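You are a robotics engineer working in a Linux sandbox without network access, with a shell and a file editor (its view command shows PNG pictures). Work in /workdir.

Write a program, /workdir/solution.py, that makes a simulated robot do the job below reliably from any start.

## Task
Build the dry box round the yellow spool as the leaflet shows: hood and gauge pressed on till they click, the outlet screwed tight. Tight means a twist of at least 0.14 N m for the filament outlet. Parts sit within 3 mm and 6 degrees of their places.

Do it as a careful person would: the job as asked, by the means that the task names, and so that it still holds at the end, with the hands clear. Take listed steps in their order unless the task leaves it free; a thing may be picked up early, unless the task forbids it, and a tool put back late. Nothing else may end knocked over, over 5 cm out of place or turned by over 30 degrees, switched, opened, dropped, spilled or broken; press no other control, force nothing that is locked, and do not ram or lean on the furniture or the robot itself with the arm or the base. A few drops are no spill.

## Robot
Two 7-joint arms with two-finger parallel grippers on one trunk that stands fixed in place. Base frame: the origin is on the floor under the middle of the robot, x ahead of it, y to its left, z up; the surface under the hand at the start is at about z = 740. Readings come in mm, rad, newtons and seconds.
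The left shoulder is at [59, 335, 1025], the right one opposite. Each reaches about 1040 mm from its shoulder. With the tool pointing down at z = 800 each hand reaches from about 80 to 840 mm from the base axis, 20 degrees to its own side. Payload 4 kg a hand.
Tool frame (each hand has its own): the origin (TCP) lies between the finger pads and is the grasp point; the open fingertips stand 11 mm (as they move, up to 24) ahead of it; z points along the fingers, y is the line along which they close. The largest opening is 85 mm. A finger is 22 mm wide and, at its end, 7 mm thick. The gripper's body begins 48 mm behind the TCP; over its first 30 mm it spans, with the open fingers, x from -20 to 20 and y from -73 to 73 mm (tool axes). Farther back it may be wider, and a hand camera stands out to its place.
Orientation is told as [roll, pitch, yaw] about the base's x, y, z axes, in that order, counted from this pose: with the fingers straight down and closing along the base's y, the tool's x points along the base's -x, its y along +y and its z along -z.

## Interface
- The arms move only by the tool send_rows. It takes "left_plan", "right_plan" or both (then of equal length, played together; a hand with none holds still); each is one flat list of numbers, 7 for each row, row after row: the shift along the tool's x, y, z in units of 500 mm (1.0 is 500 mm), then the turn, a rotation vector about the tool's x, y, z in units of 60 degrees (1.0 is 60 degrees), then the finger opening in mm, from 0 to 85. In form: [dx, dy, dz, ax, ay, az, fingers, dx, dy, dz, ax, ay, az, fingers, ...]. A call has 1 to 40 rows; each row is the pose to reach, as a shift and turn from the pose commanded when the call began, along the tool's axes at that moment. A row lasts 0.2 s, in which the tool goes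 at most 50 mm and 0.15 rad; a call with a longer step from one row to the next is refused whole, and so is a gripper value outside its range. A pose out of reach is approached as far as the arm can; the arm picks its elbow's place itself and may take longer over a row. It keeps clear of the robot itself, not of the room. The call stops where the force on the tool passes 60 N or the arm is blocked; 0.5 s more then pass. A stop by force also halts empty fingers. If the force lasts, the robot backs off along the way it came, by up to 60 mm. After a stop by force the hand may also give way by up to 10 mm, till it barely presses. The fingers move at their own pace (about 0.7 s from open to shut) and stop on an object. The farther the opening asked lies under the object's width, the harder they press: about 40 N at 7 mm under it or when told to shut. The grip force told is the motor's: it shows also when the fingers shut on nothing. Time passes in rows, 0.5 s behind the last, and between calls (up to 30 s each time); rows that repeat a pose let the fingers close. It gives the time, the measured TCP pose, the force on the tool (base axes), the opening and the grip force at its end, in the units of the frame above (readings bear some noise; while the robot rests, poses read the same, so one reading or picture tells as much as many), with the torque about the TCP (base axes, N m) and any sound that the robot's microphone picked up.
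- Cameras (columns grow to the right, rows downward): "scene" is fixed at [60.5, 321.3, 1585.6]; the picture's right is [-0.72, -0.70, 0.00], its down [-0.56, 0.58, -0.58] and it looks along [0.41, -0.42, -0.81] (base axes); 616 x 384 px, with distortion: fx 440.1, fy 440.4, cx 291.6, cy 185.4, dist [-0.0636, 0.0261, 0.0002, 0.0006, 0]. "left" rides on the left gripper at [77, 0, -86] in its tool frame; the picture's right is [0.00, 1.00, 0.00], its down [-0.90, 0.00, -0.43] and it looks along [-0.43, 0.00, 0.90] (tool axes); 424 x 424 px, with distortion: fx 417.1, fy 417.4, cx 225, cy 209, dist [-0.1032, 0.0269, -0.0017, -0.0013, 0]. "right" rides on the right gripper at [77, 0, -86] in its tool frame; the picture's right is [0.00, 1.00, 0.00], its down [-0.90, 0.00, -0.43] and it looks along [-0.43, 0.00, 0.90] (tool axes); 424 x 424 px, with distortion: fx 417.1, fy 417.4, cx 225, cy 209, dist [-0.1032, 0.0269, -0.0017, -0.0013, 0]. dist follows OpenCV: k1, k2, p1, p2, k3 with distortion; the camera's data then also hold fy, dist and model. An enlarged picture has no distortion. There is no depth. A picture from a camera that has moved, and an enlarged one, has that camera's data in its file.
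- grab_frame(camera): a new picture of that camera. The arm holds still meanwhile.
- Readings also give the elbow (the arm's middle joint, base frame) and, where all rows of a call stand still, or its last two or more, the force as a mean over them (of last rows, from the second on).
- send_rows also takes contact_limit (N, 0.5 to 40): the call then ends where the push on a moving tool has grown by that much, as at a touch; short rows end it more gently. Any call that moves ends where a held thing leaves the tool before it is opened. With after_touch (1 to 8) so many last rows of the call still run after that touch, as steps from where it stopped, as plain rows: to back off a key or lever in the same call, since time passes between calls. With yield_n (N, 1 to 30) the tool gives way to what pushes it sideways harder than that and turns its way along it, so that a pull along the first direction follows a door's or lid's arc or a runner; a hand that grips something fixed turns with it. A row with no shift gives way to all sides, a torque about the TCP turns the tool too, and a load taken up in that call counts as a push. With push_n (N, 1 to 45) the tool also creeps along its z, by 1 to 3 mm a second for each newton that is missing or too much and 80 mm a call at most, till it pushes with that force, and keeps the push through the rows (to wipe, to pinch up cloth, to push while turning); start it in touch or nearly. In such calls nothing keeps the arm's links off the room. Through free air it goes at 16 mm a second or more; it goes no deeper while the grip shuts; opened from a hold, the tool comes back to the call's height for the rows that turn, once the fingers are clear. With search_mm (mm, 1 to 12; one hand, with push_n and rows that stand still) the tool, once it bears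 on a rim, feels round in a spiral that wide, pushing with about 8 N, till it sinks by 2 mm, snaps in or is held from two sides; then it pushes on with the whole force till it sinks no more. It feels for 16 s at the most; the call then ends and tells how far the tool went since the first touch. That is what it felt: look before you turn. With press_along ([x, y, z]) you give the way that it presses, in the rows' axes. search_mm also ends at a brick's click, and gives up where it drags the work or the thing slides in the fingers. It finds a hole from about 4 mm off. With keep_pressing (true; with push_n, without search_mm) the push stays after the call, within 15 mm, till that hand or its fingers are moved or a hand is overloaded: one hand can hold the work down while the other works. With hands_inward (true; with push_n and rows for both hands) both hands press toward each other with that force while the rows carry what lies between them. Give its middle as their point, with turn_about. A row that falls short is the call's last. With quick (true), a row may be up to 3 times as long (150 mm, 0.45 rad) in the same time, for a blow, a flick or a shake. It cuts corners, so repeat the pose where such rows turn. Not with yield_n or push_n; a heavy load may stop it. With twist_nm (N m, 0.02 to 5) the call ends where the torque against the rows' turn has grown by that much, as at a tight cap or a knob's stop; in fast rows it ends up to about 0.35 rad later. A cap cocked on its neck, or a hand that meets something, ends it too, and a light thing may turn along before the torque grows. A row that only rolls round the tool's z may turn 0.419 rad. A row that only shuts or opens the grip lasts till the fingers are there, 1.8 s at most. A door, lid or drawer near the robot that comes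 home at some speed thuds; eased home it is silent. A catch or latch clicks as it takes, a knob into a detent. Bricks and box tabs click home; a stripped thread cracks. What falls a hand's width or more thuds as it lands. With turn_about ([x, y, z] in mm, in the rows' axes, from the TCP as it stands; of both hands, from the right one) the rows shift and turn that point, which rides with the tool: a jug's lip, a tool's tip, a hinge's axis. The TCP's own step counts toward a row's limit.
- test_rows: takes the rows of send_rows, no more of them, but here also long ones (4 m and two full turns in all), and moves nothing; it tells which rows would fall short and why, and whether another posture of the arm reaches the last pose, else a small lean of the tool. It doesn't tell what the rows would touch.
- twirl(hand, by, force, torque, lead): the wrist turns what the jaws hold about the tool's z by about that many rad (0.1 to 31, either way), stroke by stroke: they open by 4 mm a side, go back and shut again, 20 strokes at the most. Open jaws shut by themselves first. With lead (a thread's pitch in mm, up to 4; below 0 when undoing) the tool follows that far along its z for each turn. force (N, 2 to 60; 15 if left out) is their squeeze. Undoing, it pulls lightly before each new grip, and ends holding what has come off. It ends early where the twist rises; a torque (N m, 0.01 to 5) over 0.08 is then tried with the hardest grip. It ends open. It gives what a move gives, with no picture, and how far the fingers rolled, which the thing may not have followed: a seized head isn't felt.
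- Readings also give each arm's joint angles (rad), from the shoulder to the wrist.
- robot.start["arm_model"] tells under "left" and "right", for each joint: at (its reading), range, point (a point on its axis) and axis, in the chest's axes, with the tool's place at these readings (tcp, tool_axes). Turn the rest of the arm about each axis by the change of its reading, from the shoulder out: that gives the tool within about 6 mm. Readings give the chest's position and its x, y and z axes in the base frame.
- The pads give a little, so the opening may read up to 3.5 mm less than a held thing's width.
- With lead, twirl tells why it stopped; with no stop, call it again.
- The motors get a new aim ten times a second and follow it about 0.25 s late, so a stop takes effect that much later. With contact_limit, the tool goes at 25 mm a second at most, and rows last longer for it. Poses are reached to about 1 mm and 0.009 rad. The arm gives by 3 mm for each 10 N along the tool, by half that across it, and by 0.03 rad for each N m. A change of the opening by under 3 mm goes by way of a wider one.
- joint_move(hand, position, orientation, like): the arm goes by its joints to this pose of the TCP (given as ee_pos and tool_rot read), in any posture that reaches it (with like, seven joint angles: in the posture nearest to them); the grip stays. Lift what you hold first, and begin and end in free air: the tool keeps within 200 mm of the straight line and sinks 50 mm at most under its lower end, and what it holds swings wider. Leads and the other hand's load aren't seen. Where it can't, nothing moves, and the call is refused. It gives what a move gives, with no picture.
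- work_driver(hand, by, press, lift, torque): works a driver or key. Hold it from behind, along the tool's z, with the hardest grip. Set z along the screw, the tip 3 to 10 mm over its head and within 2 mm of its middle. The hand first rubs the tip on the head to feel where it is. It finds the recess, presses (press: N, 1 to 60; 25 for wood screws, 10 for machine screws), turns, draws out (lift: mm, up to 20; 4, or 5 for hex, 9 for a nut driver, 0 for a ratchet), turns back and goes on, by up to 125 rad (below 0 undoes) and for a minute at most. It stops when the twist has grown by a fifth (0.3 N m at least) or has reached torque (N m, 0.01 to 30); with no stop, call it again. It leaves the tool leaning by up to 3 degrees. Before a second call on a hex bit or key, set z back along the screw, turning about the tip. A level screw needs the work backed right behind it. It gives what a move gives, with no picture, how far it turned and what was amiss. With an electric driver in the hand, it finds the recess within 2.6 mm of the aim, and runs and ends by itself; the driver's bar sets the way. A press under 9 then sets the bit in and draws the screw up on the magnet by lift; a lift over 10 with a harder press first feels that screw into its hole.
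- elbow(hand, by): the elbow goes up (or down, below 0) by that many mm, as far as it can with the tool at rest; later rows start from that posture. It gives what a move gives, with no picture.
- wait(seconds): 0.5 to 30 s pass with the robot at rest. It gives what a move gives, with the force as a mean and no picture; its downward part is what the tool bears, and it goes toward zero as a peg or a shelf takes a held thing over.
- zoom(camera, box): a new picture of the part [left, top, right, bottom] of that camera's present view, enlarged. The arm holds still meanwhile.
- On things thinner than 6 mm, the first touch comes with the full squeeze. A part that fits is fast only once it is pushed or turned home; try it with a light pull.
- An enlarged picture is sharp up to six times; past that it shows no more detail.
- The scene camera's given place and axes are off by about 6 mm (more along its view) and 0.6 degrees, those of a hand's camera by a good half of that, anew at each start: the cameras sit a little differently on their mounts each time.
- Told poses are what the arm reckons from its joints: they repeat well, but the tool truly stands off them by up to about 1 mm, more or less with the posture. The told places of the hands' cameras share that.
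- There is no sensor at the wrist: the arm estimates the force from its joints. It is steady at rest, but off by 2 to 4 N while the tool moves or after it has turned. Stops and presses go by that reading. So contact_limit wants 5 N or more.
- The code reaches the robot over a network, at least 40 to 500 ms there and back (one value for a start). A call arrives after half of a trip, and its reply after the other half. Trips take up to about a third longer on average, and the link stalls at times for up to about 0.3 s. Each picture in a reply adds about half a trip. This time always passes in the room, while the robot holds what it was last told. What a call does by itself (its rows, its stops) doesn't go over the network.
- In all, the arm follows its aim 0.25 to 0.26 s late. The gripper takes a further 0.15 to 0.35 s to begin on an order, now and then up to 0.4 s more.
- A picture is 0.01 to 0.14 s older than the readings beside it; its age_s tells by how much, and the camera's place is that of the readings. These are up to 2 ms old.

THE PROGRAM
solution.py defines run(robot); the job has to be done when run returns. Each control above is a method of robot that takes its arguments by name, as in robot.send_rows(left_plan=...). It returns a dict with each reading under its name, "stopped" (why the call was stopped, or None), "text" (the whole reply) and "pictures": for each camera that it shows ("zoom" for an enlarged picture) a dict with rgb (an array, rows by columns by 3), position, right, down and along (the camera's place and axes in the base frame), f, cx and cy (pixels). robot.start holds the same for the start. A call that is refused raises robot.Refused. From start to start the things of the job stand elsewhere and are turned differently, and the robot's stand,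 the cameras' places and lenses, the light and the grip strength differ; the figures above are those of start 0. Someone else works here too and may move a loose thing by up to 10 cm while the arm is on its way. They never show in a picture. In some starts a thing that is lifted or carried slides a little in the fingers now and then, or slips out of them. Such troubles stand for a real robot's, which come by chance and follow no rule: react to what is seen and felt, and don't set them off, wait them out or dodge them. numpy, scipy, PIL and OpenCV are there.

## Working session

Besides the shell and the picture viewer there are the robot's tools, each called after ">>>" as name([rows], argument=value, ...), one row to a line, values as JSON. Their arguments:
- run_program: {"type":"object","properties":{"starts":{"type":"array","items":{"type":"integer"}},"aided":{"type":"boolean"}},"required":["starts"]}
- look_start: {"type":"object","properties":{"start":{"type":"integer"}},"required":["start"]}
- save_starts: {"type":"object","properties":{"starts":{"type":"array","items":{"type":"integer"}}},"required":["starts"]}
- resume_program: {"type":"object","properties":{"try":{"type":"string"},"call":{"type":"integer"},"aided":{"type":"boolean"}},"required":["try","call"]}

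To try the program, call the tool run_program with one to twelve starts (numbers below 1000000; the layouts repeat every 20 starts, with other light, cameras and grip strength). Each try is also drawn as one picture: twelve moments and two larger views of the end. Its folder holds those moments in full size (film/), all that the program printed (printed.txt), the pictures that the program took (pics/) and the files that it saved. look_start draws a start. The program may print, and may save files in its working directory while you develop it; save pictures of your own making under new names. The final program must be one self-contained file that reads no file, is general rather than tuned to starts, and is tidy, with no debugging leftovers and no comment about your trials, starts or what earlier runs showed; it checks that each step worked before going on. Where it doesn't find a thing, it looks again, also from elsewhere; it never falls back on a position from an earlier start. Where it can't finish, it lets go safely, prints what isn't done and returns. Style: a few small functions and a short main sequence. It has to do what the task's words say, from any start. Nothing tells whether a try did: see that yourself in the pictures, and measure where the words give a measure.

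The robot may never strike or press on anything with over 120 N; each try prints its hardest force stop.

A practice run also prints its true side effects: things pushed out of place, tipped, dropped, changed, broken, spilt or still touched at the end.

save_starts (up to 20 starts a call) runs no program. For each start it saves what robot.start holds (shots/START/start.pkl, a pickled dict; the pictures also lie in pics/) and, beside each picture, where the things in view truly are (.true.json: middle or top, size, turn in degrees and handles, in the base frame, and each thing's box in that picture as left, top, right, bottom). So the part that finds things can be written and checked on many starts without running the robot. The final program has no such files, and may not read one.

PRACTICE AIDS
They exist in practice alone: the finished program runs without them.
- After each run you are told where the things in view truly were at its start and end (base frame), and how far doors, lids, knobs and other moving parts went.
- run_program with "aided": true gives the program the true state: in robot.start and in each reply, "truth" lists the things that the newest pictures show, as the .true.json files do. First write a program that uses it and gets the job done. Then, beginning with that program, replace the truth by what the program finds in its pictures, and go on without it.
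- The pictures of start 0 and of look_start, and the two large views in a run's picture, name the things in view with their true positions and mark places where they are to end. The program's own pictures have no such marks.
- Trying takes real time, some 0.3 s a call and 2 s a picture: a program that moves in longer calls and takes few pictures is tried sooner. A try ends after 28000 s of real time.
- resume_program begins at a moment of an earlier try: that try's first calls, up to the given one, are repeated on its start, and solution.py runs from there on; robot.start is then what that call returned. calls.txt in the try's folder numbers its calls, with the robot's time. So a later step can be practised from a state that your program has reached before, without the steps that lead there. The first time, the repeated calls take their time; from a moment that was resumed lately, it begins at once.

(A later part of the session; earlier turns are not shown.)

```bash
cd /workdir; ls; cat mk.sh; wc -l src/*.py; cat src/a_head.py src/b_things.py
```

```text
__pycache__
dev
mk.sh
mont.py
old
pics
runs
shots
solution.py
src
start0
tab.py
#!/bin/sh
# mk.sh [log]: put solution.py together
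cd /workdir/src; cat a_head.py b_things.py c_see.py d_arm.py e_scene.py f_job.py > ../solution.py
for f in "$@"; do cat $f >> ../solution.py; done
python -m py_compile ../solution.py; wc -l ../solution.py
  133 src/a_head.py
  214 src/b_things.py
  241 src/c_see.py
  160 src/d_arm.py
  116 src/e_scene.py
  403 src/f_job.py
   26 src/z_drop.py
   63 src/z_log.py
   18 src/z_resume.py
   14 src/z_shape.py
   11 src/z_twist.py
 1399 total
"""Build the filament dry box: pod, rollers, spool, hood, gauge and outlet, in the leaflet's order.

Lengths are in mm, angles in rad. A pose is a 4 x 4 matrix. A thing's frame has its origin in the
middle of its underside and z up. A hand's frame has its origin at the TCP, z up along the wrist,
y along the closing line, and the camera on its -x side.
"""
from dataclasses import dataclass, field, replace
from itertools import chain, product
from operator import itemgetter

import cv2
import numpy as np
from numpy.linalg import inv, norm
from scipy.ndimage import map_coordinates
from scipy.spatial.transform import Rotation

PI = np.pi
TABLE = 740.0
TIGHT = 0.2  # N m: the twist that the outlet is given, well above the 0.14 asked for
TO_TOOL = np.array([-1.0, 1.0, -1.0])  # hand axes to the robot's tool axes
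first = itemgetter(0)


class Trouble(Exception):
    """A step did not go as it should, and can be tried again."""


class Failure(Exception):
    """The job cannot be finished."""


# ---------------------------------------------------------------- geometry

def pose(x=0.0, y=0.0, z=0.0, yaw=0.0, pitch=0.0, roll=0.0):
    T = np.eye(4)
    T[:3, :3] = Rotation.from_euler('xyz', [roll, pitch, yaw]).as_matrix()
    T[:3, 3] = x, y, z
    return T


def apply(T, points):
    return points @ T[:3, :3].T + T[:3, 3]


def raised(T, dz):
    return pose(z=dz) @ T


def wrap(angle):
    return (angle + PI) % (2 * PI) - PI


def lean_of(T):
    """The rotation vector that tips the vertical onto the pose's z axis."""
    axis = np.cross([0, 0, 1], T[:3, 2])
    return axis * np.arctan2(norm(axis), T[2, 2]) / max(norm(axis), 1e-9)


def tilt_of(T):
    return np.arccos(np.clip(T[2, 2], -1, 1))


def yaw_of(T):
    R = Rotation.from_rotvec(-lean_of(T)).as_matrix() @ T[:3, :3]
    return np.arctan2(R[1, 0], R[0, 0])


def turned(T, rotvec, pivot):
    M = np.eye(4)
    M[:3, :3] = Rotation.from_rotvec(rotvec).as_matrix()
    M[:3, 3] = pivot - M[:3, :3] @ pivot
    return M @ T


def between(A, B, t):
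    M = turned(A, Rotation.from_matrix(B[:3, :3] @ A[:3, :3].T).as_rotvec() * t, A[:3, 3])
    M[:3, 3] += (B - A)[:3, 3] * t
    return M


def gap(A, B):
    return norm((B - A)[:3, 3])


def angle(A, B):
    return np.arccos(np.clip((np.sum(A[:3, :3] * B[:3, :3]) - 1) / 2, -1, 1))


def in_steps(poses, step, turn=0.13):
    """The poses after the first, with more put in wherever the way between two is too long."""
    out = []
    for A, B in zip(poses, poses[1:]):
        n = int(max(gap(A, B) / step, angle(A, B) / turn)) + 1
        out += [between(A, B, k / n) for k in range(1, n + 1)]
    return out


def grid(xs, ys, zs):
    return np.stack(np.meshgrid(xs, ys, zs, indexing='ij'), axis=-1).squeeze()


def block(length, width, z0, z1, x=0.0, y=0.0, n=2):
    """The corners of a box, or a lattice of n points a side through it."""
    sides = (np.linspace(x - length / 2, x + length / 2, n), np.linspace(y - width / 2, y + width / 2, n),
             np.linspace(z0, z1, n))
    return np.array(list(product(*sides)))


def disc(diameter, *heights, x=0.0):
    a = np.linspace(0, 2 * PI, 48, endpoint=False)
    return np.array([[x + diameter / 2 * np.cos(t), diameter / 2 * np.sin(t), z] for z in heights for t in a])


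def wheel(diameter, axis_z, *offsets, axis='x'):
    """Circles round a level axis."""
    return disc(diameter, *offsets)[:, [2, 1, 0] if axis == 'x' else [0, 2, 1]] + [0, 0, axis_z]


def tip_length(opening):
    """How far the fingertips stand below the TCP."""
    return 57.15 * np.sqrt(1 - (opening / 114.3 - 0.085) ** 2) - 31.9


def hand_blocks(opening, n=2):
    """Pads, fingers, knuckles, body, plug, camera and wrist, in the hand's frame."""
    tip, half = -tip_length(opening), opening / 2
    fingers = [b for s in (-1, 1) for b in (block(22, 7, tip, tip + 38, 0, s * (half + 3.5), n),
                                            block(24, 8, tip + 12, tip + 45, 0, s * (half + 11), n),
                                            block(40, 32, tip + 42, 50, 0, s * (half + 15), n))]
    return fingers + [block(42, 124 + opening / 4, 48, 95, n=n), block(26, 60, 82, 122, 43, n=n), block(40, 40, 76, 120, -80, n=n),
                      disc(82, *np.linspace(90, 320, n)), block(44, 98, 142, 180, -60, n=n)]


# ---------------------------------------------------------------- how the things look

@dataclass(frozen=True)
class Colour:
    """Tones are log ratios against the wood of the table."""
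    edge: tuple             # weights of red, green and blue whose sum falls off at its edge
    blueness: tuple = (-9, 9)
    redness: tuple = (-9, 9)
    lightness: tuple = (-9, 9)
    either: bool = False    # whether what lies behind it is as often lighter as darker


WHITE = Colour((-0.4, 0, 1), (0.2, 0.85), (-9, 0.1), (0.05, 9))
PALE = Colour((-0.4, 0, 1), (-0.05, 0.85), (-9, 0.07), (-0.8, 9), either=True)
SLATE = Colour((-1, 0, 0.4), (0.25, 0.85), (-9, 0.1), (-9, -0.05))
DARK = Colour((-1, 0, 0.4), (-0.25, 0.85), (-9, 0.25), (-9, -0.12))
BLACK = Colour((-0.5, -0.5, 0), (-9, 9), (-9, 0.3), (-9, -0.1))
ORANGE = Colour((1, 0, -1), (-9, -0.35), (0.12, 0.75))
RED = Colour((1, -1, 0), (-9, 9), (0.42, 9))
BLUE = Colour((-1, 0, 1), (0.58, 9), either=True)
YELLOW = Colour((0, 1, -1), (-9, -0.45), (-9, 0.22))
BRASS = Colour((1, 0, -0.5), (-9, 9), (-9, 0.4), (-0.7, 9), either=True)
STEEL = Colour((-1, 0, 0.3))
HOLE = Colour((-0.3, -0.3, -0.3))
RIDGE = Colour((0.3, 0.3, 0.3))
PLATE = Colour((-1, 0, 1), (0.1, 9))
GLASS = Colour((-1, 0, 1), (0.12, 0.8), (-9, 0.1))


@dataclass
class Mark:
    """A convex piece of a thing. One without a colour only hides the others."""
    colour: Colour
    points: np.ndarray
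    layer: int = 0          # marks of a lower layer always lie behind


@dataclass
class Look:
    marks: list
    patch: tuple            # the middle of the patch of colour that gives the thing away
    radius: float           # of that patch
    colours: tuple          # of that patch
    headings: np.ndarray    # the yaws to try
    tilts: tuple = ()       # how it may lie when it has fallen, rolled about its x axis
    face: str = ''          # what shows on its top
    hollow: float = 0.0     # the share of the patch's radius that is a hole
    loose: bool = True      # whether it may come to lie anyhow
    axle: str = ''          # the level axis, if any, about which a turn does not show
    trim: list = ()         # finer marks, to measure it by from near

    @property
    def points(self):
        return np.concatenate([m.points for m in self.marks if m.colour])

    @property
    def middle(self):
        return (self.points.min(0) + self.points.max(0)) / 2

    def lowest(self, T):
        return apply(T, self.points)[:, 2].min()


def yaws(n, span):
    return np.arange(n) * span / n


def pad(side):
    """An open finger's pad, with its rounded tip."""
    rim = [(s * (6.13 + 4.82 * np.cos(a)), -6.18 - 4.82 * np.sin(a)) for s in (-1, 1) for a in np.linspace(0, PI / 2, 7)]
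    return np.array([[x, side * y, z] for x, z in [*rim, (-10.95, 22), (10.95, 22)] for y in (42.6, 49.2)])


FINGERS = [m for s in (-1, 1) for m in (Mark(STEEL, pad(s)), Mark(None, block(24, 12, 1, 34, 0, s * 54.5)),
                                        Mark(None, block(40, 32, 22, 50, 0, s * 57)))]
FORKS = [block(18, 6, 10, 40, x, y) for x in (-42, 42) for y in (-29, 29)]
HANDLE = np.r_[block(35, 15.6, 176.6, 198.4, 4.1), block(32.6, 13.2, 176.6, 199.5, 4.1)]
FALLEN = (0.4, 0.75, 1.15, PI / 2, PI)
LOOKS = {
    'base': Look([Mark(DARK, np.r_[block(167.5, 82.8, 1.2, 9), block(165.5, 80.8, 0, 10)]),
                  *[Mark(None, b) for b in (block(154, 70, 10, 19), *FORKS)]],
                 (0, 0, 10), 80, (SLATE,), yaws(48, PI), loose=False,
                 trim=[Mark(PLATE, block(166, 82, 10, 10), -3), Mark(RIDGE, disc(50.4, 15), -2), Mark(HOLE, disc(47.5, 15), -1),
                       *[Mark(RIDGE, block(150, 1.7, 19.5, 19.5, y=y), -1) for y in (-32.2, 32.2)],
                       *[Mark(RIDGE, block(1.7, 66, 19.5, 19.5, x), -1) for x in (-74.1, 74.1)], *[Mark(None, b) for b in FORKS]]),
    'stand': Look([Mark(BLACK, disc(9, 14))], (0, 0, 14), 5, (BLACK,), [0], loose=False),
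    'pod': Look([Mark(PALE, np.r_[disc(43.9, 14.1, 17.3), disc(42.6, 18)]), Mark(ORANGE, disc(43.8, 0.6, 14))],
                (0, 0, 12), 22, (WHITE, ORANGE), [0], FALLEN, 'dots'),
    'roller': Look([*[Mark(RED, wheel(25.8, 13, 24.3 * s, 25 * s)) for s in (-1, 1)], Mark(RED, wheel(19.7, 13, -24.3, 24.3)),
                    *[Mark(None, wheel(8, 13, 25 * s, 32 * s)) for s in (-1, 1)]], (0, 0, 13), 25, (RED,), yaws(18, PI), axle='x'),
    'spool': Look([*[Mark(BLACK, wheel(139.8, 70, 20 * s, 22 * s, axis='y')) for s in (-1, 1)],
                   Mark(YELLOW, wheel(122.3, 70, -20, 20, axis='y'))], (0, 0, 90), 55, (YELLOW,), yaws(36, PI), (PI / 2,), axle='y'),
    'hood': Look([Mark(WHITE, disc(49, 176.6, 177.5, x=-50)), Mark(HOLE, disc(38.5, 177.5, x=-50)), Mark(BLACK, HANDLE),
                  Mark(BRASS, disc(21.4, 176.6, 179.7, x=54)), Mark(HOLE, disc(12.3, 179.7, x=54))],
                 (-50, 0, 178), 25, (WHITE,), yaws(72, 2 * PI), (PI / 2, -PI / 2), hollow=0.72),
    'gauge': Look([Mark(PALE, np.r_[disc(45.1, 8.5, 18.6), disc(44.4, 19)]), Mark(PALE, disc(38, 0.7, 8.5))],
                  (0, 0, 12), 22, (WHITE,), [0], FALLEN, 'digits'),
    'outlet': Look([Mark(BLUE, disc(26.1, 8.9, 19.8)), Mark(BLACK, disc(10.2, 27, 29.8)), Mark(None, disc(11, 19.8, 26)),
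                    Mark(BRASS, disc(8.5, 0, 8.9))], (0, 0, 14), 13, (BLUE,), [0], (0.75, PI / 2, 2.35, PI)),
}
LYING = {
    'spool': Look([*LOOKS['spool'].marks[::2], Mark(GLASS, wheel(139.8, 70, 20, 22, axis='y')),
                   Mark(HOLE, wheel(52, 70, 22, axis='y'), 1)], (0, 22, 70), 70, (GLASS,), [0]),
    'hood': Look([Mark(GLASS, block(161, 77, 0, 177)), Mark(BLACK, HANDLE, 1)], (0, 0, 88), 95, (GLASS,), yaws(72, 2 * PI)),
}


def lies_flat(name, T):
    """Whether this is a large part that has fallen onto its broad side."""
    return name in LYING and abs(T[2, 1]) > 0.7


def look_of(name, T):
    return (LYING if lies_flat(name, T) else LOOKS)[name]


# ---------------------------------------------------------------- how the things are handled

def turns(n, axis_z=0.0, pitches=(0,), rolls=(0,)):
    """Even turns about the vertical, each with these tips about a point at the given height."""
    return [pose(z=axis_z, yaw=a, pitch=b, roll=c) @ pose(z=-axis_z) for a, b, c in product(yaws(n, 2 * PI), pitches, rolls)]


@dataclass
class Kind:
    size: tuple                 # length, width and height
    grasp: tuple = (0, 0, 0)    # where the TCP holds it
    turns: list = None          # turns that leave it the same
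    width: float = 0.0          # between the pads
    release: float = 0.0        # the opening that lets it go
    over: float = 45.0          # this high above its seat it clears the work
    entry: float = 12.0         # from this high above its seat it may touch
    creep: float = 2.5          # the length of one step down from there
    click: float = 0.0          # if it clicks home: the hardest push to try, in N
    play: float = 2.0           # if not: how far above its seat it may come to bear
    pace: float = 21.0          # how far it is carried in one row
    rest: float = 0.0           # its underside above the table, as it is laid out
    solids: list = None         # what it takes up, where one box is too rough
    lying: tuple = ()           # for a large part on its side: the width between the pads, and the hand's poses


KINDS = {
    'base': Kind((168, 84, 40), solids=[block(168, 84, 0, 16), *FORKS]),
    'leaflet': Kind((420, 193, 265)),
    'chock': Kind((112, 64, 26)),
    'stand': Kind((36, 36, 14)),
    'pod': Kind((44, 44, 18), (0, 0, 30), turns(24), 44, 52, 45, 9),
    'roller': Kind((64, 26, 26), (0, 0, 32), turns(2, 13, rolls=(0, -0.22, 0.22)), 20, 27, 35, 13),
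    'spool': Kind((140, 44, 140), (0, 0, 128), turns(2, 70, (0, -0.3, 0.3, -0.55, 0.55)), 44, 62, 35, 20,
                  play=9, pace=11, rest=7, solids=[wheel(140, 70, -22, 22, axis='y')],
                  lying=(46.4, [t @ pose(0, 24.3, 116.8, roll=-PI / 2) @ pose(yaw=a)
                                for t in turns(1, 70, yaws(8, 2 * PI)) for a in (0, PI)])),
    'hood': Kind((161, 77, 200), (4, 0, 202.5), turns(1), 16, 40, 176, 14, click=24, solids=[block(161, 77, 0, 179), HANDLE],
                 lying=(35, [pose(2, 0, 190, roll=s * a) @ pose(z=tip_length(35) - 7, yaw=b * PI / 2)
                             for a, b, s in product((0.5, 0.75, 1, 1.25), (-1, 1), (-1, 1))])),
    'gauge': Kind((45, 45, 19), (0, 0, 31.5), turns(24), 45, 55, 45, 11, 1.4, click=10),
    'outlet': Kind((26, 26, 31), (0, 0, 32), turns(24), 26, 36, 40, 7, 1.4),
}


@dataclass(eq=False)
class Thing:
    name: str
    host: 'Thing' = None                        # what it goes onto
    seats: list = field(default_factory=list)   # its equally good places, in the host's frame
    seat: np.ndarray = None                     # the one that it has been fitted to
    seen: np.ndarray = None                     # till then: where it was last seen

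    @property
    def kind(self):
        return KINDS[self.name]

    @property
    def T(self):
        return self.seen if self.seat is None else self.host.T @ self.seat

    @T.setter
    def T(self, T):
        if self.seat is None:
            self.seen = T
        else:
            self.host.T = T @ inv(self.seat)

    @property
    def middle(self):
        return (self.T @ pose(z=self.kind.size[2] / 2))[:3, 3]

    def top(self, points, margin):
        """How high it reaches at each of these places, if it is widened by the margin."""
        (length, width, height), T = self.kind.size, self.T
        level, tops = pose(*T[:3, 3], yaw_of(T)), np.full(points.shape[:-1], -np.inf)
        x, y, _ = np.moveaxis(apply(inv(level), points), -1, 0)
        if self.name == 'leaflet':  # its origin is under its front edge, from where it leans back
            return np.where((abs(x) < length / 2 + margin) & (y > -margin), TABLE + np.minimum(2 * (y + margin), height), tops)
        for solid in self.kind.solids or [block(length, width, 0, height)]:
            corners = apply(inv(level) @ T, solid)
            (x0, y0, _), (x1, y1, z1) = corners.min(0) - margin, corners.max(0) + [margin, margin, T[2, 3]]
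            tops = np.where((x > x0) & (x < x1) & (y > y0) & (y < y1), np.maximum(tops, z1), tops)
        return tops


def kit():
    """The base, and the parts in the order of the leaflet."""
    base = Thing('base')
    hood = Thing('hood', base, [pose(z=10, yaw=a) for a in (0, PI)])
    return base, [
        Thing('pod', base, [pose(z=10, yaw=a + b) for a in (-PI / 2, PI / 2) for b in (0, -0.25, 0.25)]),
        *[Thing('roller', base, [pose(x, 0, 21, a) for x in (-42, 42) for a in (-PI / 2, PI / 2)]) for _ in range(2)],
        Thing('spool', base, [pose(z=32) @ turn for turn in KINDS['spool'].turns]),
        hood,
        Thing('gauge', hood, [pose(-50, 0, 171.5, a + b) for a in (0, PI) for b in (0, -0.3, 0.3, -0.6, 0.6)]),
        Thing('outlet', hood, [pose(54, 0, 177, a + PI / 4) for a in (0, PI)])]
```

```bash
cd /workdir; cat src/d_arm.py src/e_scene.py
```

```text
# ---------------------------------------------------------------- the arms

class Arm:
    """One arm: its readings, its reach, its basic moves and its camera."""
    UPPER, FORE, WRIST, REACH = 420.8, 314.3, 310.0, 718.0

    def __init__(self, robot, name):
        self.robot, self.name = robot, name
        self.side = s = 1 if name == 'left' else -1
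        self.shoulder = np.array([60.0, 330.0 * s, 1025.0])
        self.parking = pose(380, 520 * s, 1100, 1.6 * s)
        self.vantages = [pose(x, y * s, 1170, yaw * s, 0.1) for x, y, yaw in (
            (350, 250, 0.15), (350, 40, -0.1), (450, 330, 1.3), (560, 120, 2.6), (450, 330, -1.2))]
        self.mount, self.wood = CAMERA, np.full(3, 150.0)
        self.load, self.grip = None, np.eye(4)  # what is held, and its pose in the hand
        self.heard, self.balked = [], []  # sounds, and poses that it was kept from reaching
        self.read(robot.start)
        self.aim, self.opening = self.T, 85.0

    def read(self, reply):
        roll, pitch, yaw = reply[f'{self.name}_tool_rot']
        self.T = pose(*reply[f'{self.name}_ee_pos'], yaw, pitch, roll)
        self.lift_force = reply.get(f'{self.name}_mean force', reply[f'{self.name}_contact_force'])[2]
        self.width = reply[f'{self.name}_gripper_width']
        self.joints = reply[f'{self.name}_joint angles']
        self.heard += [s for line in reply['text'].splitlines() if line.startswith('heard:')
                       for s in line[6:].strip().split(', ')]
        return reply

    # ---- reach

    def azimuth(self, T):
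        return np.arctan2(*(T[:3, 3] - self.shoulder)[1::-1])

    def twist(self, T):
        """The hand's yaw against the arm's plane; the last joint stops near 0 and 2 pi."""
        return (yaw_of(T) - self.azimuth(T)) % (2 * PI)

    def stretch(self, T):
        return norm(T[:3, 3] + self.WRIST * T[:3, 2] - self.shoulder)

    def reaches(self, T):
        v, d = T[:3, 3] + self.WRIST * T[:3, 2] - self.shoulder, self.stretch(T)
        if d > self.REACH:
            return False
        bend = np.arccos(np.clip((self.FORE ** 2 + d * d - self.UPPER ** 2) / (2 * self.FORE * d), -1, 1))
        rise = np.arcsin(v[2] / d) - bend
        forearm = np.r_[v[:2] / norm(v[:2]) * np.cos(rise), np.sin(rise)]
        return -forearm @ T[:3, 2] > np.cos(1.97)

    def leaned(self, T):
        """The pose, leaned about the foot of the load as far as it takes to be in reach."""
        a, pivot = self.azimuth(T), (T @ self.grip)[:3, 3]
        for lean in np.arange(0, 0.7, 0.005):
            L = turned(T, lean * np.array([np.sin(a), -np.cos(a), 0]), pivot)
            if self.reaches(L):
                break
        return L

    def contorted(self):
        """Whether the elbow has wandered far from the plain elbow-up posture."""
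        return max(abs(self.joints[2]), abs(self.joints[0] + self.side * self.azimuth(self.T))) > 1.3

    # ---- moves

    def sweep(self, goal, bow):
        """Poses from here to the goal, bowed aside, turning the way round that the wrist allows."""
        now = PI - self.side * self.joints[6]
        now += wrap(self.twist(self.aim) - now)
        turn, a, b = self.twist(goal) - now, self.aim[:3, 3], goal[:3, 3]
        if abs(wrap(turn)) < 0.15:
            turn = wrap(turn)
        poses = []
        for t in np.linspace(0, 1, int(max((norm((b - a)[:2]) + norm(bow)) / 20, abs(turn) / 0.12, angle(self.aim, goal) / 0.12)) + 2):
            p = a + (b - a) * t + 4 * t * (1 - t) * bow
            T = pose(*p, self.azimuth(pose(*p)) + now + turn * t)
            poses.append(turned(T, lean_of(self.aim) * (1 - t) + lean_of(goal) * t, p))
        return np.array(poses)

    def follow(self, poses, opening=None, pressing=False, **options):
        """Play the poses as rows. Tells whether a touch that was asked for has ended them."""
        self.opening = self.opening if opening is None else opening
        for i in range(0, len(poses), 40):
            rows = []
            for T in poses[i:i + 40]:
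                D = inv(self.aim) @ T
                turn = Rotation.from_matrix(D[:3, :3]).as_rotvec()
                rows += [*(D[:3, 3] * TO_TOOL / 500), *(turn * TO_TOOL / (PI / 3)), self.opening]
            reply = self.read(self.robot.send_rows(**{f'{self.name}_plan': [float(v) for v in rows]}, **options))
            if reply['stopped']:
                self.aim = self.T
                if 'asked' in reply['stopped']:
                    return True
                if 'force' in reply['stopped']:
                    self.balked.append(poses[-1])
                raise Trouble(reply['stopped'].split(';')[0])
            self.aim = T
        if not pressing:  # in free air the measured pose keeps the reckoned aim from drifting
            self.aim = between(self.aim, self.T, 0.5)
        return False

    def go(self, *goals, step=None, **options):
        """Straight through the goals, leaning where the arm is too short, and come to rest."""
        step = step or (self.load.kind.pace if self.load else 42)
        poses = [self.leaned(T) for T in in_steps([self.aim, *goals], step)]
        return self.follow(in_steps([self.aim, *poses, poses[-1]], 48, 0.145), **options)

    def fingers(self, opening, **options):
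        self.follow([self.aim] * 2, opening, **options)

    def stroke(self, start, by, torque):
        """Turn what stands between the fingers, beginning at this pose. Tells whether the twist has risen to the torque."""
        self.go(start, step=8, opening=38)
        reply = self.read(self.robot.twirl(hand=self.name, by=by, force=8.0, torque=torque, lead=1.5))
        self.aim = self.T
        return 'twist' in reply['text']

    def swing_to(self, T):
        """Go by the joints into the plain elbow-up posture."""
        like = [-self.side * self.azimuth(T), 0.3, 0, 1.4, 0, 1.4, self.side * (PI - self.twist(T))]
        angles = Rotation.from_matrix(T[:3, :3]).as_euler('xyz').tolist()
        self.read(self.robot.joint_move(hand=self.name, position=T[:3, 3].tolist(), orientation=angles, like=np.array(like).tolist()))
        self.aim = self.T

    # ---- the camera

    def picture(self, box=(0, 0, 424, 424)):
        return self.robot.zoom(camera=self.name, box=[int(b) for b in box])['pictures']['zoom']

    def view_of(self, picture, past_load=True):
        """The picture, seen from where the hand stands now, without what the fingers and their load hide."""
        hand = self.T.copy()
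        hand[:3, :3] = np.transpose([picture[k] for k in ('right', 'down', 'along')]) @ CAMERA[:3, :3].T
        view = View(picture, hand, self.mount, self.wood)
        if self.load and past_load:
            view.hide(hand @ self.grip, LOOKS[self.load.name].marks)
        view.hide(hand, [Mark(None, b) for b in hand_blocks(self.width)[:6]])
        return view

    def look(self, points=None, margin=18, past_load=True):
        """The whole view, or an enlarged one of these points."""
        if points is None:
            return self.view_of(self.picture(), past_load)
        lens, q = self.robot.start['pictures'][self.name], apply(inv(self.T @ self.mount), points)
        u = np.clip(0.97 * lens['f'] * q[:, :2] / np.maximum(q[:, 2:], 20) + [lens['cx'], lens['cy']], 0, 424)
        half = np.clip(np.ptp(u, axis=0).max() / 2 + margin * lens['f'] / norm(q.mean(0)), 36, 212)
        middle = np.clip((u.min(0) + u.max(0)) / 2, half, 424 - half)
        return self.view_of(self.picture([*middle - half, *middle + half]), past_load)

    def finger_pictures(self):
        return [self.picture((left, 264, left + 160, 424)) for left in (0, 264)]

    def take_wood(self, picture):
        """Take the table's colour in this picture as the measure of all others."""
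        view = self.view_of(picture)
        u = view.project(block(300, 600, TABLE, TABLE, 450, n=30))
        rgb = np.transpose([sample(view.rgb[..., c], u) for c in range(3)])[sample(view.hidden, u, 1) == 0] * self.wood
        self.wood = np.median(rgb[rgb[:, 0] > min(1.3, np.median(rgb[:, 0] / (rgb[:, 2] + 1))) * rgb[:, 2]], axis=0)


# ---------------------------------------------------------------- what stands where

class Scene:
    def __init__(self):
        self.base, self.parts = kit()
        self.leaflet, self.chock, self.stand = Thing('leaflet'), Thing('chock'), Thing('stand')

    def named(self, name):
        return next(p for p in self.parts if p.name == name)

    def known(self):
        return [t for t in (self.base, *self.parts, self.leaflet, self.chock, self.stand) if t.T is not None]

    def built(self):
        return [self.base] + [p for p in self.parts if p.seat is not None]

    def floor(self, arm, hands, opening, margin, ignore=()):
        """For each pose, the TCP's height at which the hand or its load would touch something below."""
        shape = np.concatenate(hand_blocks(opening, 4))
        if arm.load and arm.load not in ignore:
            length, width, height = arm.load.kind.size
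            shape = np.r_[shape, apply(arm.grip, block(length, width, 0, height, n=4))]
        points = np.array([apply(H, shape) for H in hands])
        tops = [t.top(points, margin) for t in self.known() if t is not arm.load and t not in ignore]
        below = np.max([np.full(points.shape[:2], TABLE + 1), *tops], axis=0)
        return (below - points[..., 2]).max(axis=1) + np.array(hands)[:, 2, 3]

    def look_of(self, thing, T):
        """How the thing looks in this pose, with what has been fitted onto it."""
        look = look_of(thing.name, T)
        covers = [Mark(None, apply(p.seat, m.points)) for p in self.parts if p.host is thing and p.seat is not None
                  for m in LOOKS[p.name].marks]
        return replace(look, marks=look.marks + covers, trim=look.trim and look.trim + covers, loose=look.loose and thing.seat is None)

    def may_be(self, thing, place, eye):
        """Whether what shows at this place is neither a drawing on the leaflet, nor within the base's plate, nor a part like it."""
        sight = np.linspace(eye, place, 30)
        if self.leaflet.T is not None and (self.leaflet.top(sight, 8) > sight[:, 2]).any():
            return False
        if thing.host and self.base.T is not None and self.base.top(place, -6) > 0 and place[2] < TABLE + 16:
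            return False
        alike = [p for p in self.parts if p is not thing and p.T is not None and LOOKS[p.name].radius == LOOKS[thing.name].radius
                 and LOOKS[p.name].colours[0] == LOOKS[thing.name].colours[0]]
        return all(norm(apply(p.T, LOOKS[p.name].middle) - place) > 20 for p in alike)

    def sightings(self, view, thing):
        """The ways in which the thing may lie in this picture, on the table or on its host, the upright ones first."""
        host = thing.host
        for tilt in (0,) if thing.T is None or thing.seat is not None else (0, *LOOKS[thing.name].tilts):
            look = self.look_of(thing, pose(roll=tilt))
            if thing.seat is None:
                yield from search(view, look, TABLE + thing.kind.rest, tilt, lambda p: self.may_be(thing, p, view.eye))
            if host and host.T is not None and thing.T is not None:
                yield from search(view, look, (host.T @ thing.seats[0])[2, 3], tilt,
                                  lambda p: host.top(p, 10) > 0 and self.may_be(thing, p, view.eye))

    def examine(self, arm, thing, T):
        """Look closely for the thing at about this pose. Returns likeness and pose."""
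        look, best = self.look_of(thing, T), (0, None)
        view = arm.look(apply(T, look.points))
        for score, T in chain([settle(view, T, look)], self.sightings(view, thing)):
            middle = apply(T, look_of(thing.name, T).middle)
            if score > best[0] and self.may_be(thing, middle, view.eye) and view.face_fits(T, look.face):
                best = score, T
                if score > GOOD and tilt_of(T) < 0.1:
                    break
        return best

    def find(self, arm, view, thing):
        """Search a whole view for the thing, and examine the likeliest places. Returns likeness and pose."""
        best, tried = (0, None), []
        for score, T in sorted(self.sightings(view, thing), key=first, reverse=True):
            u = view.project(apply(T, look_of(thing.name, T).middle))
            if score > 0.45 and best[0] < GOOD and len(tried) < 3 and all(norm(u - v) > 20 for v in tried):
                tried.append(u)
                best = max(best, self.examine(arm, thing, T), key=first)
        return best

    def spot(self, arm, thing):
        """Look for the thing where it was, and else in the whole view. Tells whether it is found."""
        best = self.examine(arm, thing, thing.T)
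        if best[0] < GOOD:
            best = max(best, self.find(arm, arm.look(), thing), key=first)
        if best[0] > FAIR:
            thing.T = best[1]
        return best[0] > FAIR

    def track(self, arm, host):
        """Measure a host anew by what shows of it beside the fingers and the parts. Tells whether it is still there."""
        look = self.look_of(host, host.T)
        share, T = lock(arm.look(apply(host.T, look.points)), host.T, look.trim or look.marks)
        found = share > (0.17 if gap(T, host.T) < 2.5 else 0.33)
        if found:
            host.T = T
        return found

    def check_grip(self, arm):
        """Make sure that the part is still held, and measure how it sits in the fingers."""
        look = look_of(arm.load.name, arm.T @ arm.grip)
        view = arm.look(apply(arm.T @ arm.grip, look.points), 14, past_load=False)
        share, T = fit_in_hand(view, view.hand @ arm.grip, look)
        if share > 0.3:
            arm.grip = inv(view.hand) @ T
        else:
            arm.fingers(0)
        if arm.width < 8:
            raise Trouble('it has slipped out')

    def sits_well(self, arm, part, seat):
        """Whether the part is seen in its seat."""
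        self.track(arm, part.host)
        look, T = LOOKS[part.name], part.host.T @ seat
        score, seen = settle(arm.look(apply(T, look.points), 12), T, look)
        return score > 0.4 and norm(apply(seen, look.points) - apply(T, look.points), axis=1).max() < 4.4
```

```bash
cd /workdir; cat src/f_job.py | head -330
```

```text
# ---------------------------------------------------------------- choosing holds, seats and ways

@dataclass
class Hold:
    """A way to take a part."""
    cost: float
    arm: Arm
    hand: np.ndarray    # the hand's pose
    grip: np.ndarray    # the part's pose in the hand
    width: float        # between the pads
    final: bool         # whether the part can be fitted from this hold, or only set aside


class Planner:
    def __init__(self, scene, arms):
        self.scene, self.arms = scene, arms

    def cost(self, arm, hand, opening, ignore):
        """How awkward it is for this arm to come down to this pose."""
        stretch, twist, tilt, crowded = arm.stretch(hand), arm.twist(hand), tilt_of(hand), 0
        if not arm.reaches(hand):
            return 2000
        for margin, penalty in ((30, 15), (18, 40), (10, 100), (2, 1000)):
            if self.scene.floor(arm, [hand], opening, margin, ignore)[0] < hand[2, 3]:
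                break
            crowded += penalty
        cramped = max(0, 280 - stretch, 230 - (hand @ pose(z=arm.WRIST))[0, 3])
        return (crowded + 0.6 * max(0, stretch - 630) + 3 * cramped + 40 * tilt * (2 + tilt) + 2 * abs(twist - arm.twist(arm.T))
                + 200 * max(0, 0.5 + tilt / 2 - min(twist, 2 * PI - twist))
                + 150 * sum(gap(hand, T) < 70 and angle(hand, T) < 0.5 for T in arm.balked))

    def best_seat(self, arm, part, grip):
        """The cost and the pose, in the host's frame, of the handiest free seat."""
        built, options = self.scene.built(), []
        for seat in part.seats:
            if all(gap(seat, p.seat) > 1 for p in built if p.name == part.name):
                hand = part.host.T @ seat @ inv(grip)
                strokes = (0, -PI / 4, -PI / 2) if part.name == 'outlet' else (0,)
                cost = max(self.cost(arm, hand @ pose(yaw=a), part.kind.release, [part, *built]) for a in strokes)
                options.append((cost + self.later_cost(part, part.host.T @ seat), seat))
        return min(options, key=first)

    def later_cost(self, part, T):
        """How far the arms would have to stretch for what goes onto this part, with it at T."""
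        return sum(min(max(0, a.stretch(raised(T @ p.seats[0], 40)) - 640, a.stretch(raised(p.T, 40)) - 680) for a in self.arms)
                   for p in self.scene.parts if p.host is part and p.T is not None)

    def free_spots(self, arm, part):
        """A few spots on the table that are clear of the rest and near the part, the best first."""
        spots, (length, _, height) = grid(np.arange(350, 600, 30), np.arange(-240, 250, 30), TABLE).reshape(-1, 3), part.kind.size
        if lies_flat(part.name, part.T):
            spots = np.r_[spots, [[*part.middle[:2], TABLE]]]
        cost = sum(penalty * (t.top(spots, margin + max(0, t.kind.size[2] - height) / 4 + length / 2 - 20) > 0)
                   for t in self.scene.known() if t is not part for margin, penalty in ((35, 2000), (55, 300), (80, 60)))
        cost = cost + 5 * np.maximum(0, norm((spots - arm.shoulder)[:, :2], axis=1) - 600) + norm(spots - part.middle, axis=1)
        for _ in range(3):
            spot = spots[np.argmin(cost)]
            yield spot
            cost += 200 * (norm(spots - spot, axis=1) < 90)

    def free_place(self, arm, part, grip, width):
        """The cost and the pose of a place where the part would stand clear of the rest, and upright if it can."""
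        tip, options = 1.05 if LOOKS[part.name].face else PI / 2, []  # from there a flat part falls upright by itself
        for spot in self.free_spots(arm, part):
            for L in turns(12, pitches=(0, -tip, tip) if tilt_of(part.T) > 1 and not part.kind.lying else (0,)):
                T = pose(*spot) @ raised(L, -LOOKS[part.name].lowest(L) * (tilt_of(L) > 1))
                options.append((self.cost(arm, T @ inv(grip), width + 12, [part]) + 300 * (tilt_of(T) > 1), T))
            if min(options, key=first)[0] < 600:
                break
        return min(options, key=first)

    def holds(self, part, arms, final):
        """The plain holds of a part, or the slanted and crosswise ones that get it out of a tight or fallen place."""
        kind, tilt = part.kind, tilt_of(part.T)
        ways = [(pose(*kind.grasp, side), kind.width) for side in ((0, PI) if part.name == 'hood' else (0,))]
        if lies_flat(part.name, part.T):
            ways = [] if final else [(local, kind.lying[0]) for local in kind.lying[1]]
        elif not final and not kind.lying:
            sides = [(0, kind.width), (PI / 2, kind.size[0])][:1 + (part.name == 'roller')]
            ways = [(pose(0, 0, 13 if tilt < 2.3 else kind.size[2] - 13, yaw, s * (tilt - lean)) @ pose(z=tip_length(width) - 3.5), width)
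                    for (yaw, width), lean, s in product(sides, (0, 0.3, 0.6, 0.8, 0.96, 1.12), (-1, 1))]
        for arm, (local, width) in product(arms, ways):
            grip, hands = inv(local), [H for H in (part.T @ turn @ local for turn in kind.turns) if tilt_of(H) < 1.15]
            costs = [self.cost(arm, H, width + 17, [part]) for H in hands]
            if min(costs, default=1000) < 1000:
                placing = (self.best_seat(arm, part, grip)[0] + 25 * abs(yaw_of(local)) if final else
                           self.free_place(arm, part, grip, width)[0] * 0.8 + 90)
                yield Hold(placing + min(costs), arm, hands[np.argmin(costs)], grip, width, final)

    def hold(self, part, arms):
        """The handiest hold, if there is any."""
        holds = list(self.holds(part, arms, True))
        if all(h.cost > 200 for h in holds):
            holds += self.holds(part, arms, False)
        return min((h for h in holds if h.cost < 1000), key=lambda h: h.cost, default=None)

    def route(self, arm, goal):
        """The way to the goal. A load goes low and round other things; an empty hand goes over them."""
        aside, options = np.cross((goal - arm.aim)[:3, 3], [0, 0, 1]), []
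        low, high = sorted((arm.aim[2, 3], goal[2, 3]))
        for bow in (0, -0.1, 0.1, -0.2, 0.2, -0.35, 0.35) if arm.load else (0,):
            way = arm.sweep(goal, bow * aside)
            z = self.scene.floor(arm, way, arm.opening, 22 if arm.load else 70) + 14
            z = np.max([z, np.r_[z[1:], z[-1]], np.r_[z[0], z[:-1]]], axis=0)
            z = np.minimum(np.maximum.accumulate(z), np.maximum.accumulate(z[::-1])[::-1])
            way[:, 2, 3] = np.maximum(z, low if arm.load else high)
            astray = bow and any(arm.stretch(T) < 290 or T[0, 3] < 230 or T[1, 3] > 300 or not arm.reaches(T) for T in way[3:-3])
            options.append((np.mean(way[:, 2, 3] - low + 50) * (1 + 2.7 * bow ** 2) + 1000 * astray, way))
        return min(options, key=first)[1]

    def host_views(self, arm, part, hover):
        """From where the camera sees the host past the part in the hand, the handiest first."""
        offsets = {'spool': [(0, -75, 30), (0, 75, 30)], 'hood': [(-45, 0, 0), (-55, -40, 0), (-55, 40, 0)]}
        views = [hover @ pose(*offset) for offset in offsets.get(part.name, [(0, 0, 35), (-20, 50, 60), (-20, -50, 60)])]
        lifts = [max(0, z + 10 - H[2, 3]) for H, z in zip(views, self.scene.floor(arm, views, arm.width, 15))]
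        options = [(self.cost(arm, raised(H, dz), arm.width, self.scene.built()) + dz, raised(H, dz)) for H, dz in zip(views, lifts)]
        return [H for _, H in sorted(options, key=lambda option: option[0] // (20 if part.name == 'spool' else 500))]


# ---------------------------------------------------------------- the job

class Job:
    def __init__(self, robot):
        self.robot, self.scene = robot, Scene()
        self.arms = [Arm(robot, 'right'), Arm(robot, 'left')]
        self.planner = Planner(self.scene, self.arms)
        self.fitter = None  # the arm that fitted the last part

    # ---- moving about and looking round

    def travel(self, arm, goal):
        for other in self.arms:
            if other is not arm and goal is not arm.parking:
                self.park(other)
        near = norm((goal - arm.aim)[:2, 3]) < 35 and angle(goal, arm.aim) < 0.28
        arm.go(*([] if near else self.planner.route(arm, goal)), goal)
        if gap(arm.T, arm.leaned(goal)) > 12:
            arm.balked.append(goal)
            raise Trouble(f'the {arm.name} hand fell short')

    def park(self, arm):
        if gap(arm.T, arm.parking) > 20:
            self.travel(arm, arm.parking)
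        if arm.contorted():
            arm.swing_to(arm.parking)

    def get_ready(self):
        """Find out how each camera sits and what the table looks like to it, then where everything stands."""
        scene, views = self.scene, []
        for arm in self.arms:
            arm.go(raised(arm.aim, max(0, 1100 - arm.T[2, 3])))
            arm.swing_to(arm.parking)
        for arm in self.arms:
            fingers = arm.finger_pictures()
            for vantage in arm.vantages[:2]:
                self.travel(arm, vantage)
                whole = arm.picture()
                if vantage is arm.vantages[0]:
                    arm.take_wood(whole)
                views.append(arm.view_of(whole))
                fingers += arm.finger_pictures()
            arm.mount = find_mount([View(p, np.eye(4), CAMERA, arm.wood) for p in fingers])
        scene.leaflet.T = find_leaflet(views)[1]
        self.survey([scene.base, *scene.parts], [scene.stand])
        spool = scene.named('spool')
        scene.chock.T = raised(spool.T, TABLE - spool.T[2, 3])

    def survey(self, needed, optional=()):
        """Look for these things from one vantage after another, till each has been seen well."""
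        scores = dict.fromkeys([*needed, *optional], FAIR)
        arms = sorted(self.arms, key=lambda a: -gap(a.T, a.parking))
        for k, arm in [(k, a) for group in ((1, 0), (2, 3, 4)) for a in arms for k in group]:
            wanted = [t for t in (scores if k < 2 else needed) if scores[t] < (GOOD if k < 2 else FAIR + 0.05)]
            if not wanted:
                return
            self.travel(arm, arm.vantages[k])
            view = arm.look()
            for thing in wanted:
                score, T = self.scene.find(arm, view, thing)
                if score > scores[thing]:
                    scores[thing], thing.T = score, T
        for thing in needed:
            if scores[thing] == FAIR:
                raise Failure(f'the {thing.name} is nowhere to be seen')

    # ---- taking a part and putting it down

    def approach(self, part):
        """Close in on the part, looking from high up and from near, until it is right under a hand."""
        arms, looks = self.arms, 0
        for _ in range(12):
            hold = self.planner.hold(part, arms)
            if not hold:
                self.survey([part])
                raise Trouble('no hand can take it')
            if looks == 2:
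                return hold
            arm, before, (x, y, _) = hold.arm, part.T, part.middle
            if arm.contorted() and not looks:
                self.park(arm)
            high = pose(x, y, max(1000, TABLE + 2.05 * part.kind.size[0]), yaw_of(hold.hand)) @ pose(x=-30)
            self.travel(arm, hold.hand @ pose(z=65) if looks and not lies_flat(part.name, part.T) else high)
            found = self.scene.spot(arm, part)
            if not found and not looks:
                self.survey([part])
            arms, looks = ([arm], looks + 1) if found and gap(part.T, before) < 15 else (self.arms, 0)
        raise Trouble('it could not be closed in on')

    def pick(self, part):
        hold = self.approach(part)
        arm, hand = hold.arm, hold.hand
        if angle(hand, arm.aim) > 0.14 or gap(hand, arm.aim) > 90:
            self.travel(arm, hand @ pose(z=65))
        arm.go(hand @ pose(z=50), hand @ pose(z=24), step=8, opening=hold.width + 17)
        if arm.go(hand, step=6, contact_limit=10) and gap(arm.T, hand) > 2.5:
            arm.balked.append(hand)
            raise Trouble('the fingers met something on the way to it')
        arm.fingers(0)
        if abs(arm.width - hold.width) > 3.5:
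            raise Trouble('the fingers missed it')
        arm.load, arm.grip = part, hold.grip
        arm.go(raised(arm.aim, 16), step=8)
        self.scene.check_grip(arm)
        if (hold.grip - arm.grip)[2, 3] > 4:
            self.put_down(arm, part.T)
            raise Trouble('it slid in the fingers')
        return hold

    def lower(self, arm, part, target, entry):
        """Creep down until the part clicks or bears. Tells whether it is home, by its click or else by its height."""
        kind, hand = part.kind, target @ inv(arm.grip)
        arm.go(raised(hand, entry + 3), step=12)
        arm.go(raised(hand, entry))
        rest, before = arm.lift_force, len(arm.heard)
        while 'snap' not in arm.heard[before:]:
            arm.follow([raised(arm.aim, -kind.creep * k) for k in (0.5, 1, 1, 1)], pressing=True)
            proud, lag = arm.T[2, 3] - hand[2, 3], arm.T[2, 3] - arm.aim[2, 3]
            push = max(5.0, kind.click * (proud < 2.5))
            if arm.lift_force - rest > push or lag > 1.3 * push or proud < -6 - kind.play:
                break
        return 'snap' in arm.heard[before:] if kind.click else -2 - kind.play < proud < kind.play

    def let_go(self, arm, opening):
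        arm.follow([raised(arm.aim, (arm.T - arm.aim)[2, 3] * k) for k in (0.4, 0.8)], pressing=True)
        arm.fingers(opening, pressing=True)
        arm.load.T, arm.load, arm.grip = arm.T @ arm.grip, None, np.eye(4)

    def withdraw(self, arm):
        arm.go(arm.aim @ pose(z=45), step=15)
        arm.go(raised(arm.aim, 35), opening=85)

    def put_down(self, arm, place):
        part = arm.load
        self.lower(arm, part, place, 3)
        self.let_go(arm, arm.width + 12)
        part.T = place if tilt_of(place) > 1.2 else pose(*place[:2, 3], place[2, 3] if tilt_of(place) < 1 else TABLE, yaw_of(place))
        self.withdraw(arm)

    def set_aside(self, arm):
        """Stand the part in the hand on a free spot, to be taken afresh."""
        place = self.planner.free_place(arm, arm.load, arm.grip, arm.width)[1]
        self.travel(arm, raised(place, 22) @ inv(arm.grip))
        self.scene.check_grip(arm)
        self.put_down(arm, place)

    def back_off(self):
        """After a mishap: put down what is still held, open the fingers and draw back."""
        for arm in self.arms:
            if arm.opening < 85:
                arm.aim = arm.T
                arm.fingers(arm.opening)
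                if arm.load and arm.width > 8:
                    return self.set_aside(arm)
                if arm.load:
                    arm.load.T = pose(*arm.T[:2, 3], TABLE + arm.load.kind.rest, yaw_of(arm.T @ arm.grip))
                    arm.load, arm.grip = None, np.eye(4)
                arm.fingers(min(84, arm.width + 14))
                self.withdraw(arm)

    # ---- fitting a part

    def line_up(self, arm, part):
        """Carry the part to its host and measure both. Returns the seat in the host's frame."""
        host, misses = part.host, 0
        for _ in range(6):
            seat, before = self.planner.best_seat(arm, part, arm.grip)[1], host.T
            views = self.planner.host_views(arm, part, raised(host.T @ seat, part.kind.over) @ inv(arm.grip))
            self.travel(arm, views[misses % len(views)])
            self.scene.check_grip(arm)
            if tilt_of(arm.grip) > 0.2:
                raise Trouble('it has turned in the fingers')
            if self.scene.track(arm, host):
                if gap(host.T, before) < 6:
                    return seat
            elif not self.scene.spot(arm, host) or gap(host.T, before) < 6:
                misses += 1
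                if misses == 3:
                    break
        self.set_aside(arm)
        self.survey([host])
        raise Trouble(f'the {host.name} was not where it had been')

    def insert(self, arm, part):
        """Set the part into its seat. Returns that seat."""
        kind = part.kind
        for nudge in (0, 0, 1, -1):
            seat = self.line_up(arm, part)
            arm.grip = pose(x=nudge) @ arm.grip
            target = part.host.T @ seat
            hover = raised(target, kind.over) @ inv(arm.grip)
            arm.go(raised(hover, max(0, (arm.aim - hover)[2, 3])), hover)
            touched = kind.over > 60 and arm.go(raised(hover, 45 - kind.over), step=10, contact_limit=8)
            if not touched:
                if not nudge:
                    self.scene.check_grip(arm)
                if self.lower(arm, part, target, kind.entry):
                    return seat
            arm.go(hover, step=12)
        raise Trouble('it does not go into its place')

    def press_hood(self):
        """Push the hood home again by its handle, after its catch has let go."""
        hood = self.scene.named('hood')
        ways = product(self.arms, [pose(4, 0, 199.5 + tip_length(0)) @ turn for turn in turns(4)])
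        arm, local = min(ways, key=lambda way: self.planner.cost(way[0], hood.T @ way[1], 0, self.scene.built()))
        self.travel(arm, raised(hood.T @ local, 60))
        self.scene.track(arm, hood)
        arm.fingers(0)
        if not self.lower(arm, hood, hood.T @ local, 10) and gap(arm.T, hood.T @ local) > 2:
            raise Trouble('the hood does not go home again')
```

```bash
cd /workdir; cat src/f_job.py | tail -n +331
```

```text
        self.withdraw(arm)

    def screw_tight(self, arm, outlet):
        """Run the outlet in by quarter turns, which keep the fingers off the hood's handle, then tighten it little by little."""
        start = pose(z=34.5, yaw=-0.05)
        if gap(arm.aim, outlet.T @ start) > 20:
            self.travel(arm, raised(outlet.T @ start, 60))
            if not self.scene.track(arm, outlet.host):
                self.survey([outlet.host])
                raise Trouble('the box has been moved')
            arm.go(raised(outlet.T @ start, 25), opening=38)
        for _ in range(22):
            if arm.stroke(outlet.T @ start, 1.45, 0.06) and any(arm.stroke(outlet.T @ start, 0.1, TIGHT) for _ in range(8)):
                return self.withdraw(arm)
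        outlet.seat = None
        raise Trouble('it does not get tight')

    def fit(self, part):
        """Take the part and set it into its seat."""
        for _ in range(4):
            hold = self.pick(part)
            if hold.final:
                break
            self.set_aside(hold.arm)
        else:
            raise Trouble('it still stands awkwardly')
        arm = hold.arm
        seat = self.insert(arm, part)
        if part.name == 'outlet':  # its thread is started while it is still held
            arm.follow([raised(arm.aim @ pose(yaw=-a), -a / 4) for a in np.linspace(0, PI / 2, 13)], pressing=True)
        self.let_go(arm, part.kind.release)
        if part.name != 'outlet':
            self.withdraw(arm)
            if not part.kind.click and not self.scene.sits_well(arm, part, seat):
                self.travel(arm, arm.aim @ pose(25, 30, 30))
                if not self.scene.sits_well(arm, part, seat):
                    raise Trouble('it is not seen in its place')
        part.seat, self.fitter = seat, arm

    def build(self, part):
        for _ in range(7):
            try:
                self.back_off()
                if part.seat is None:
                    self.fit(part)
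                return part.name == 'outlet' and self.screw_tight(self.fitter, part)
            except (Trouble, self.robot.Refused) as trouble:
                print(f'Trouble with the {part.name}: {trouble}')
        raise Failure(f'the {part.name} could not be fitted')

    def clear_hands(self):
        for _ in range(3):
            try:
                self.back_off()
                for arm in self.arms:
                    self.park(arm)
                return
            except (Trouble, self.robot.Refused) as trouble:
                print(f'Trouble in clearing the hands: {trouble}')


def run(robot):
    job = Job(robot)
    try:
        job.get_ready()
        for part in job.scene.parts:
            job.build(part)
        if any('pop' in arm.heard for arm in job.arms):
            job.press_hood()
        print('The dry box is built.')
    except (Failure, Trouble, robot.Refused) as trouble:
        print(f'Not done: {trouble}. Still to fit:', ', '.join(p.name for p in job.scene.parts if p.seat is None))
    job.clear_hands()
```

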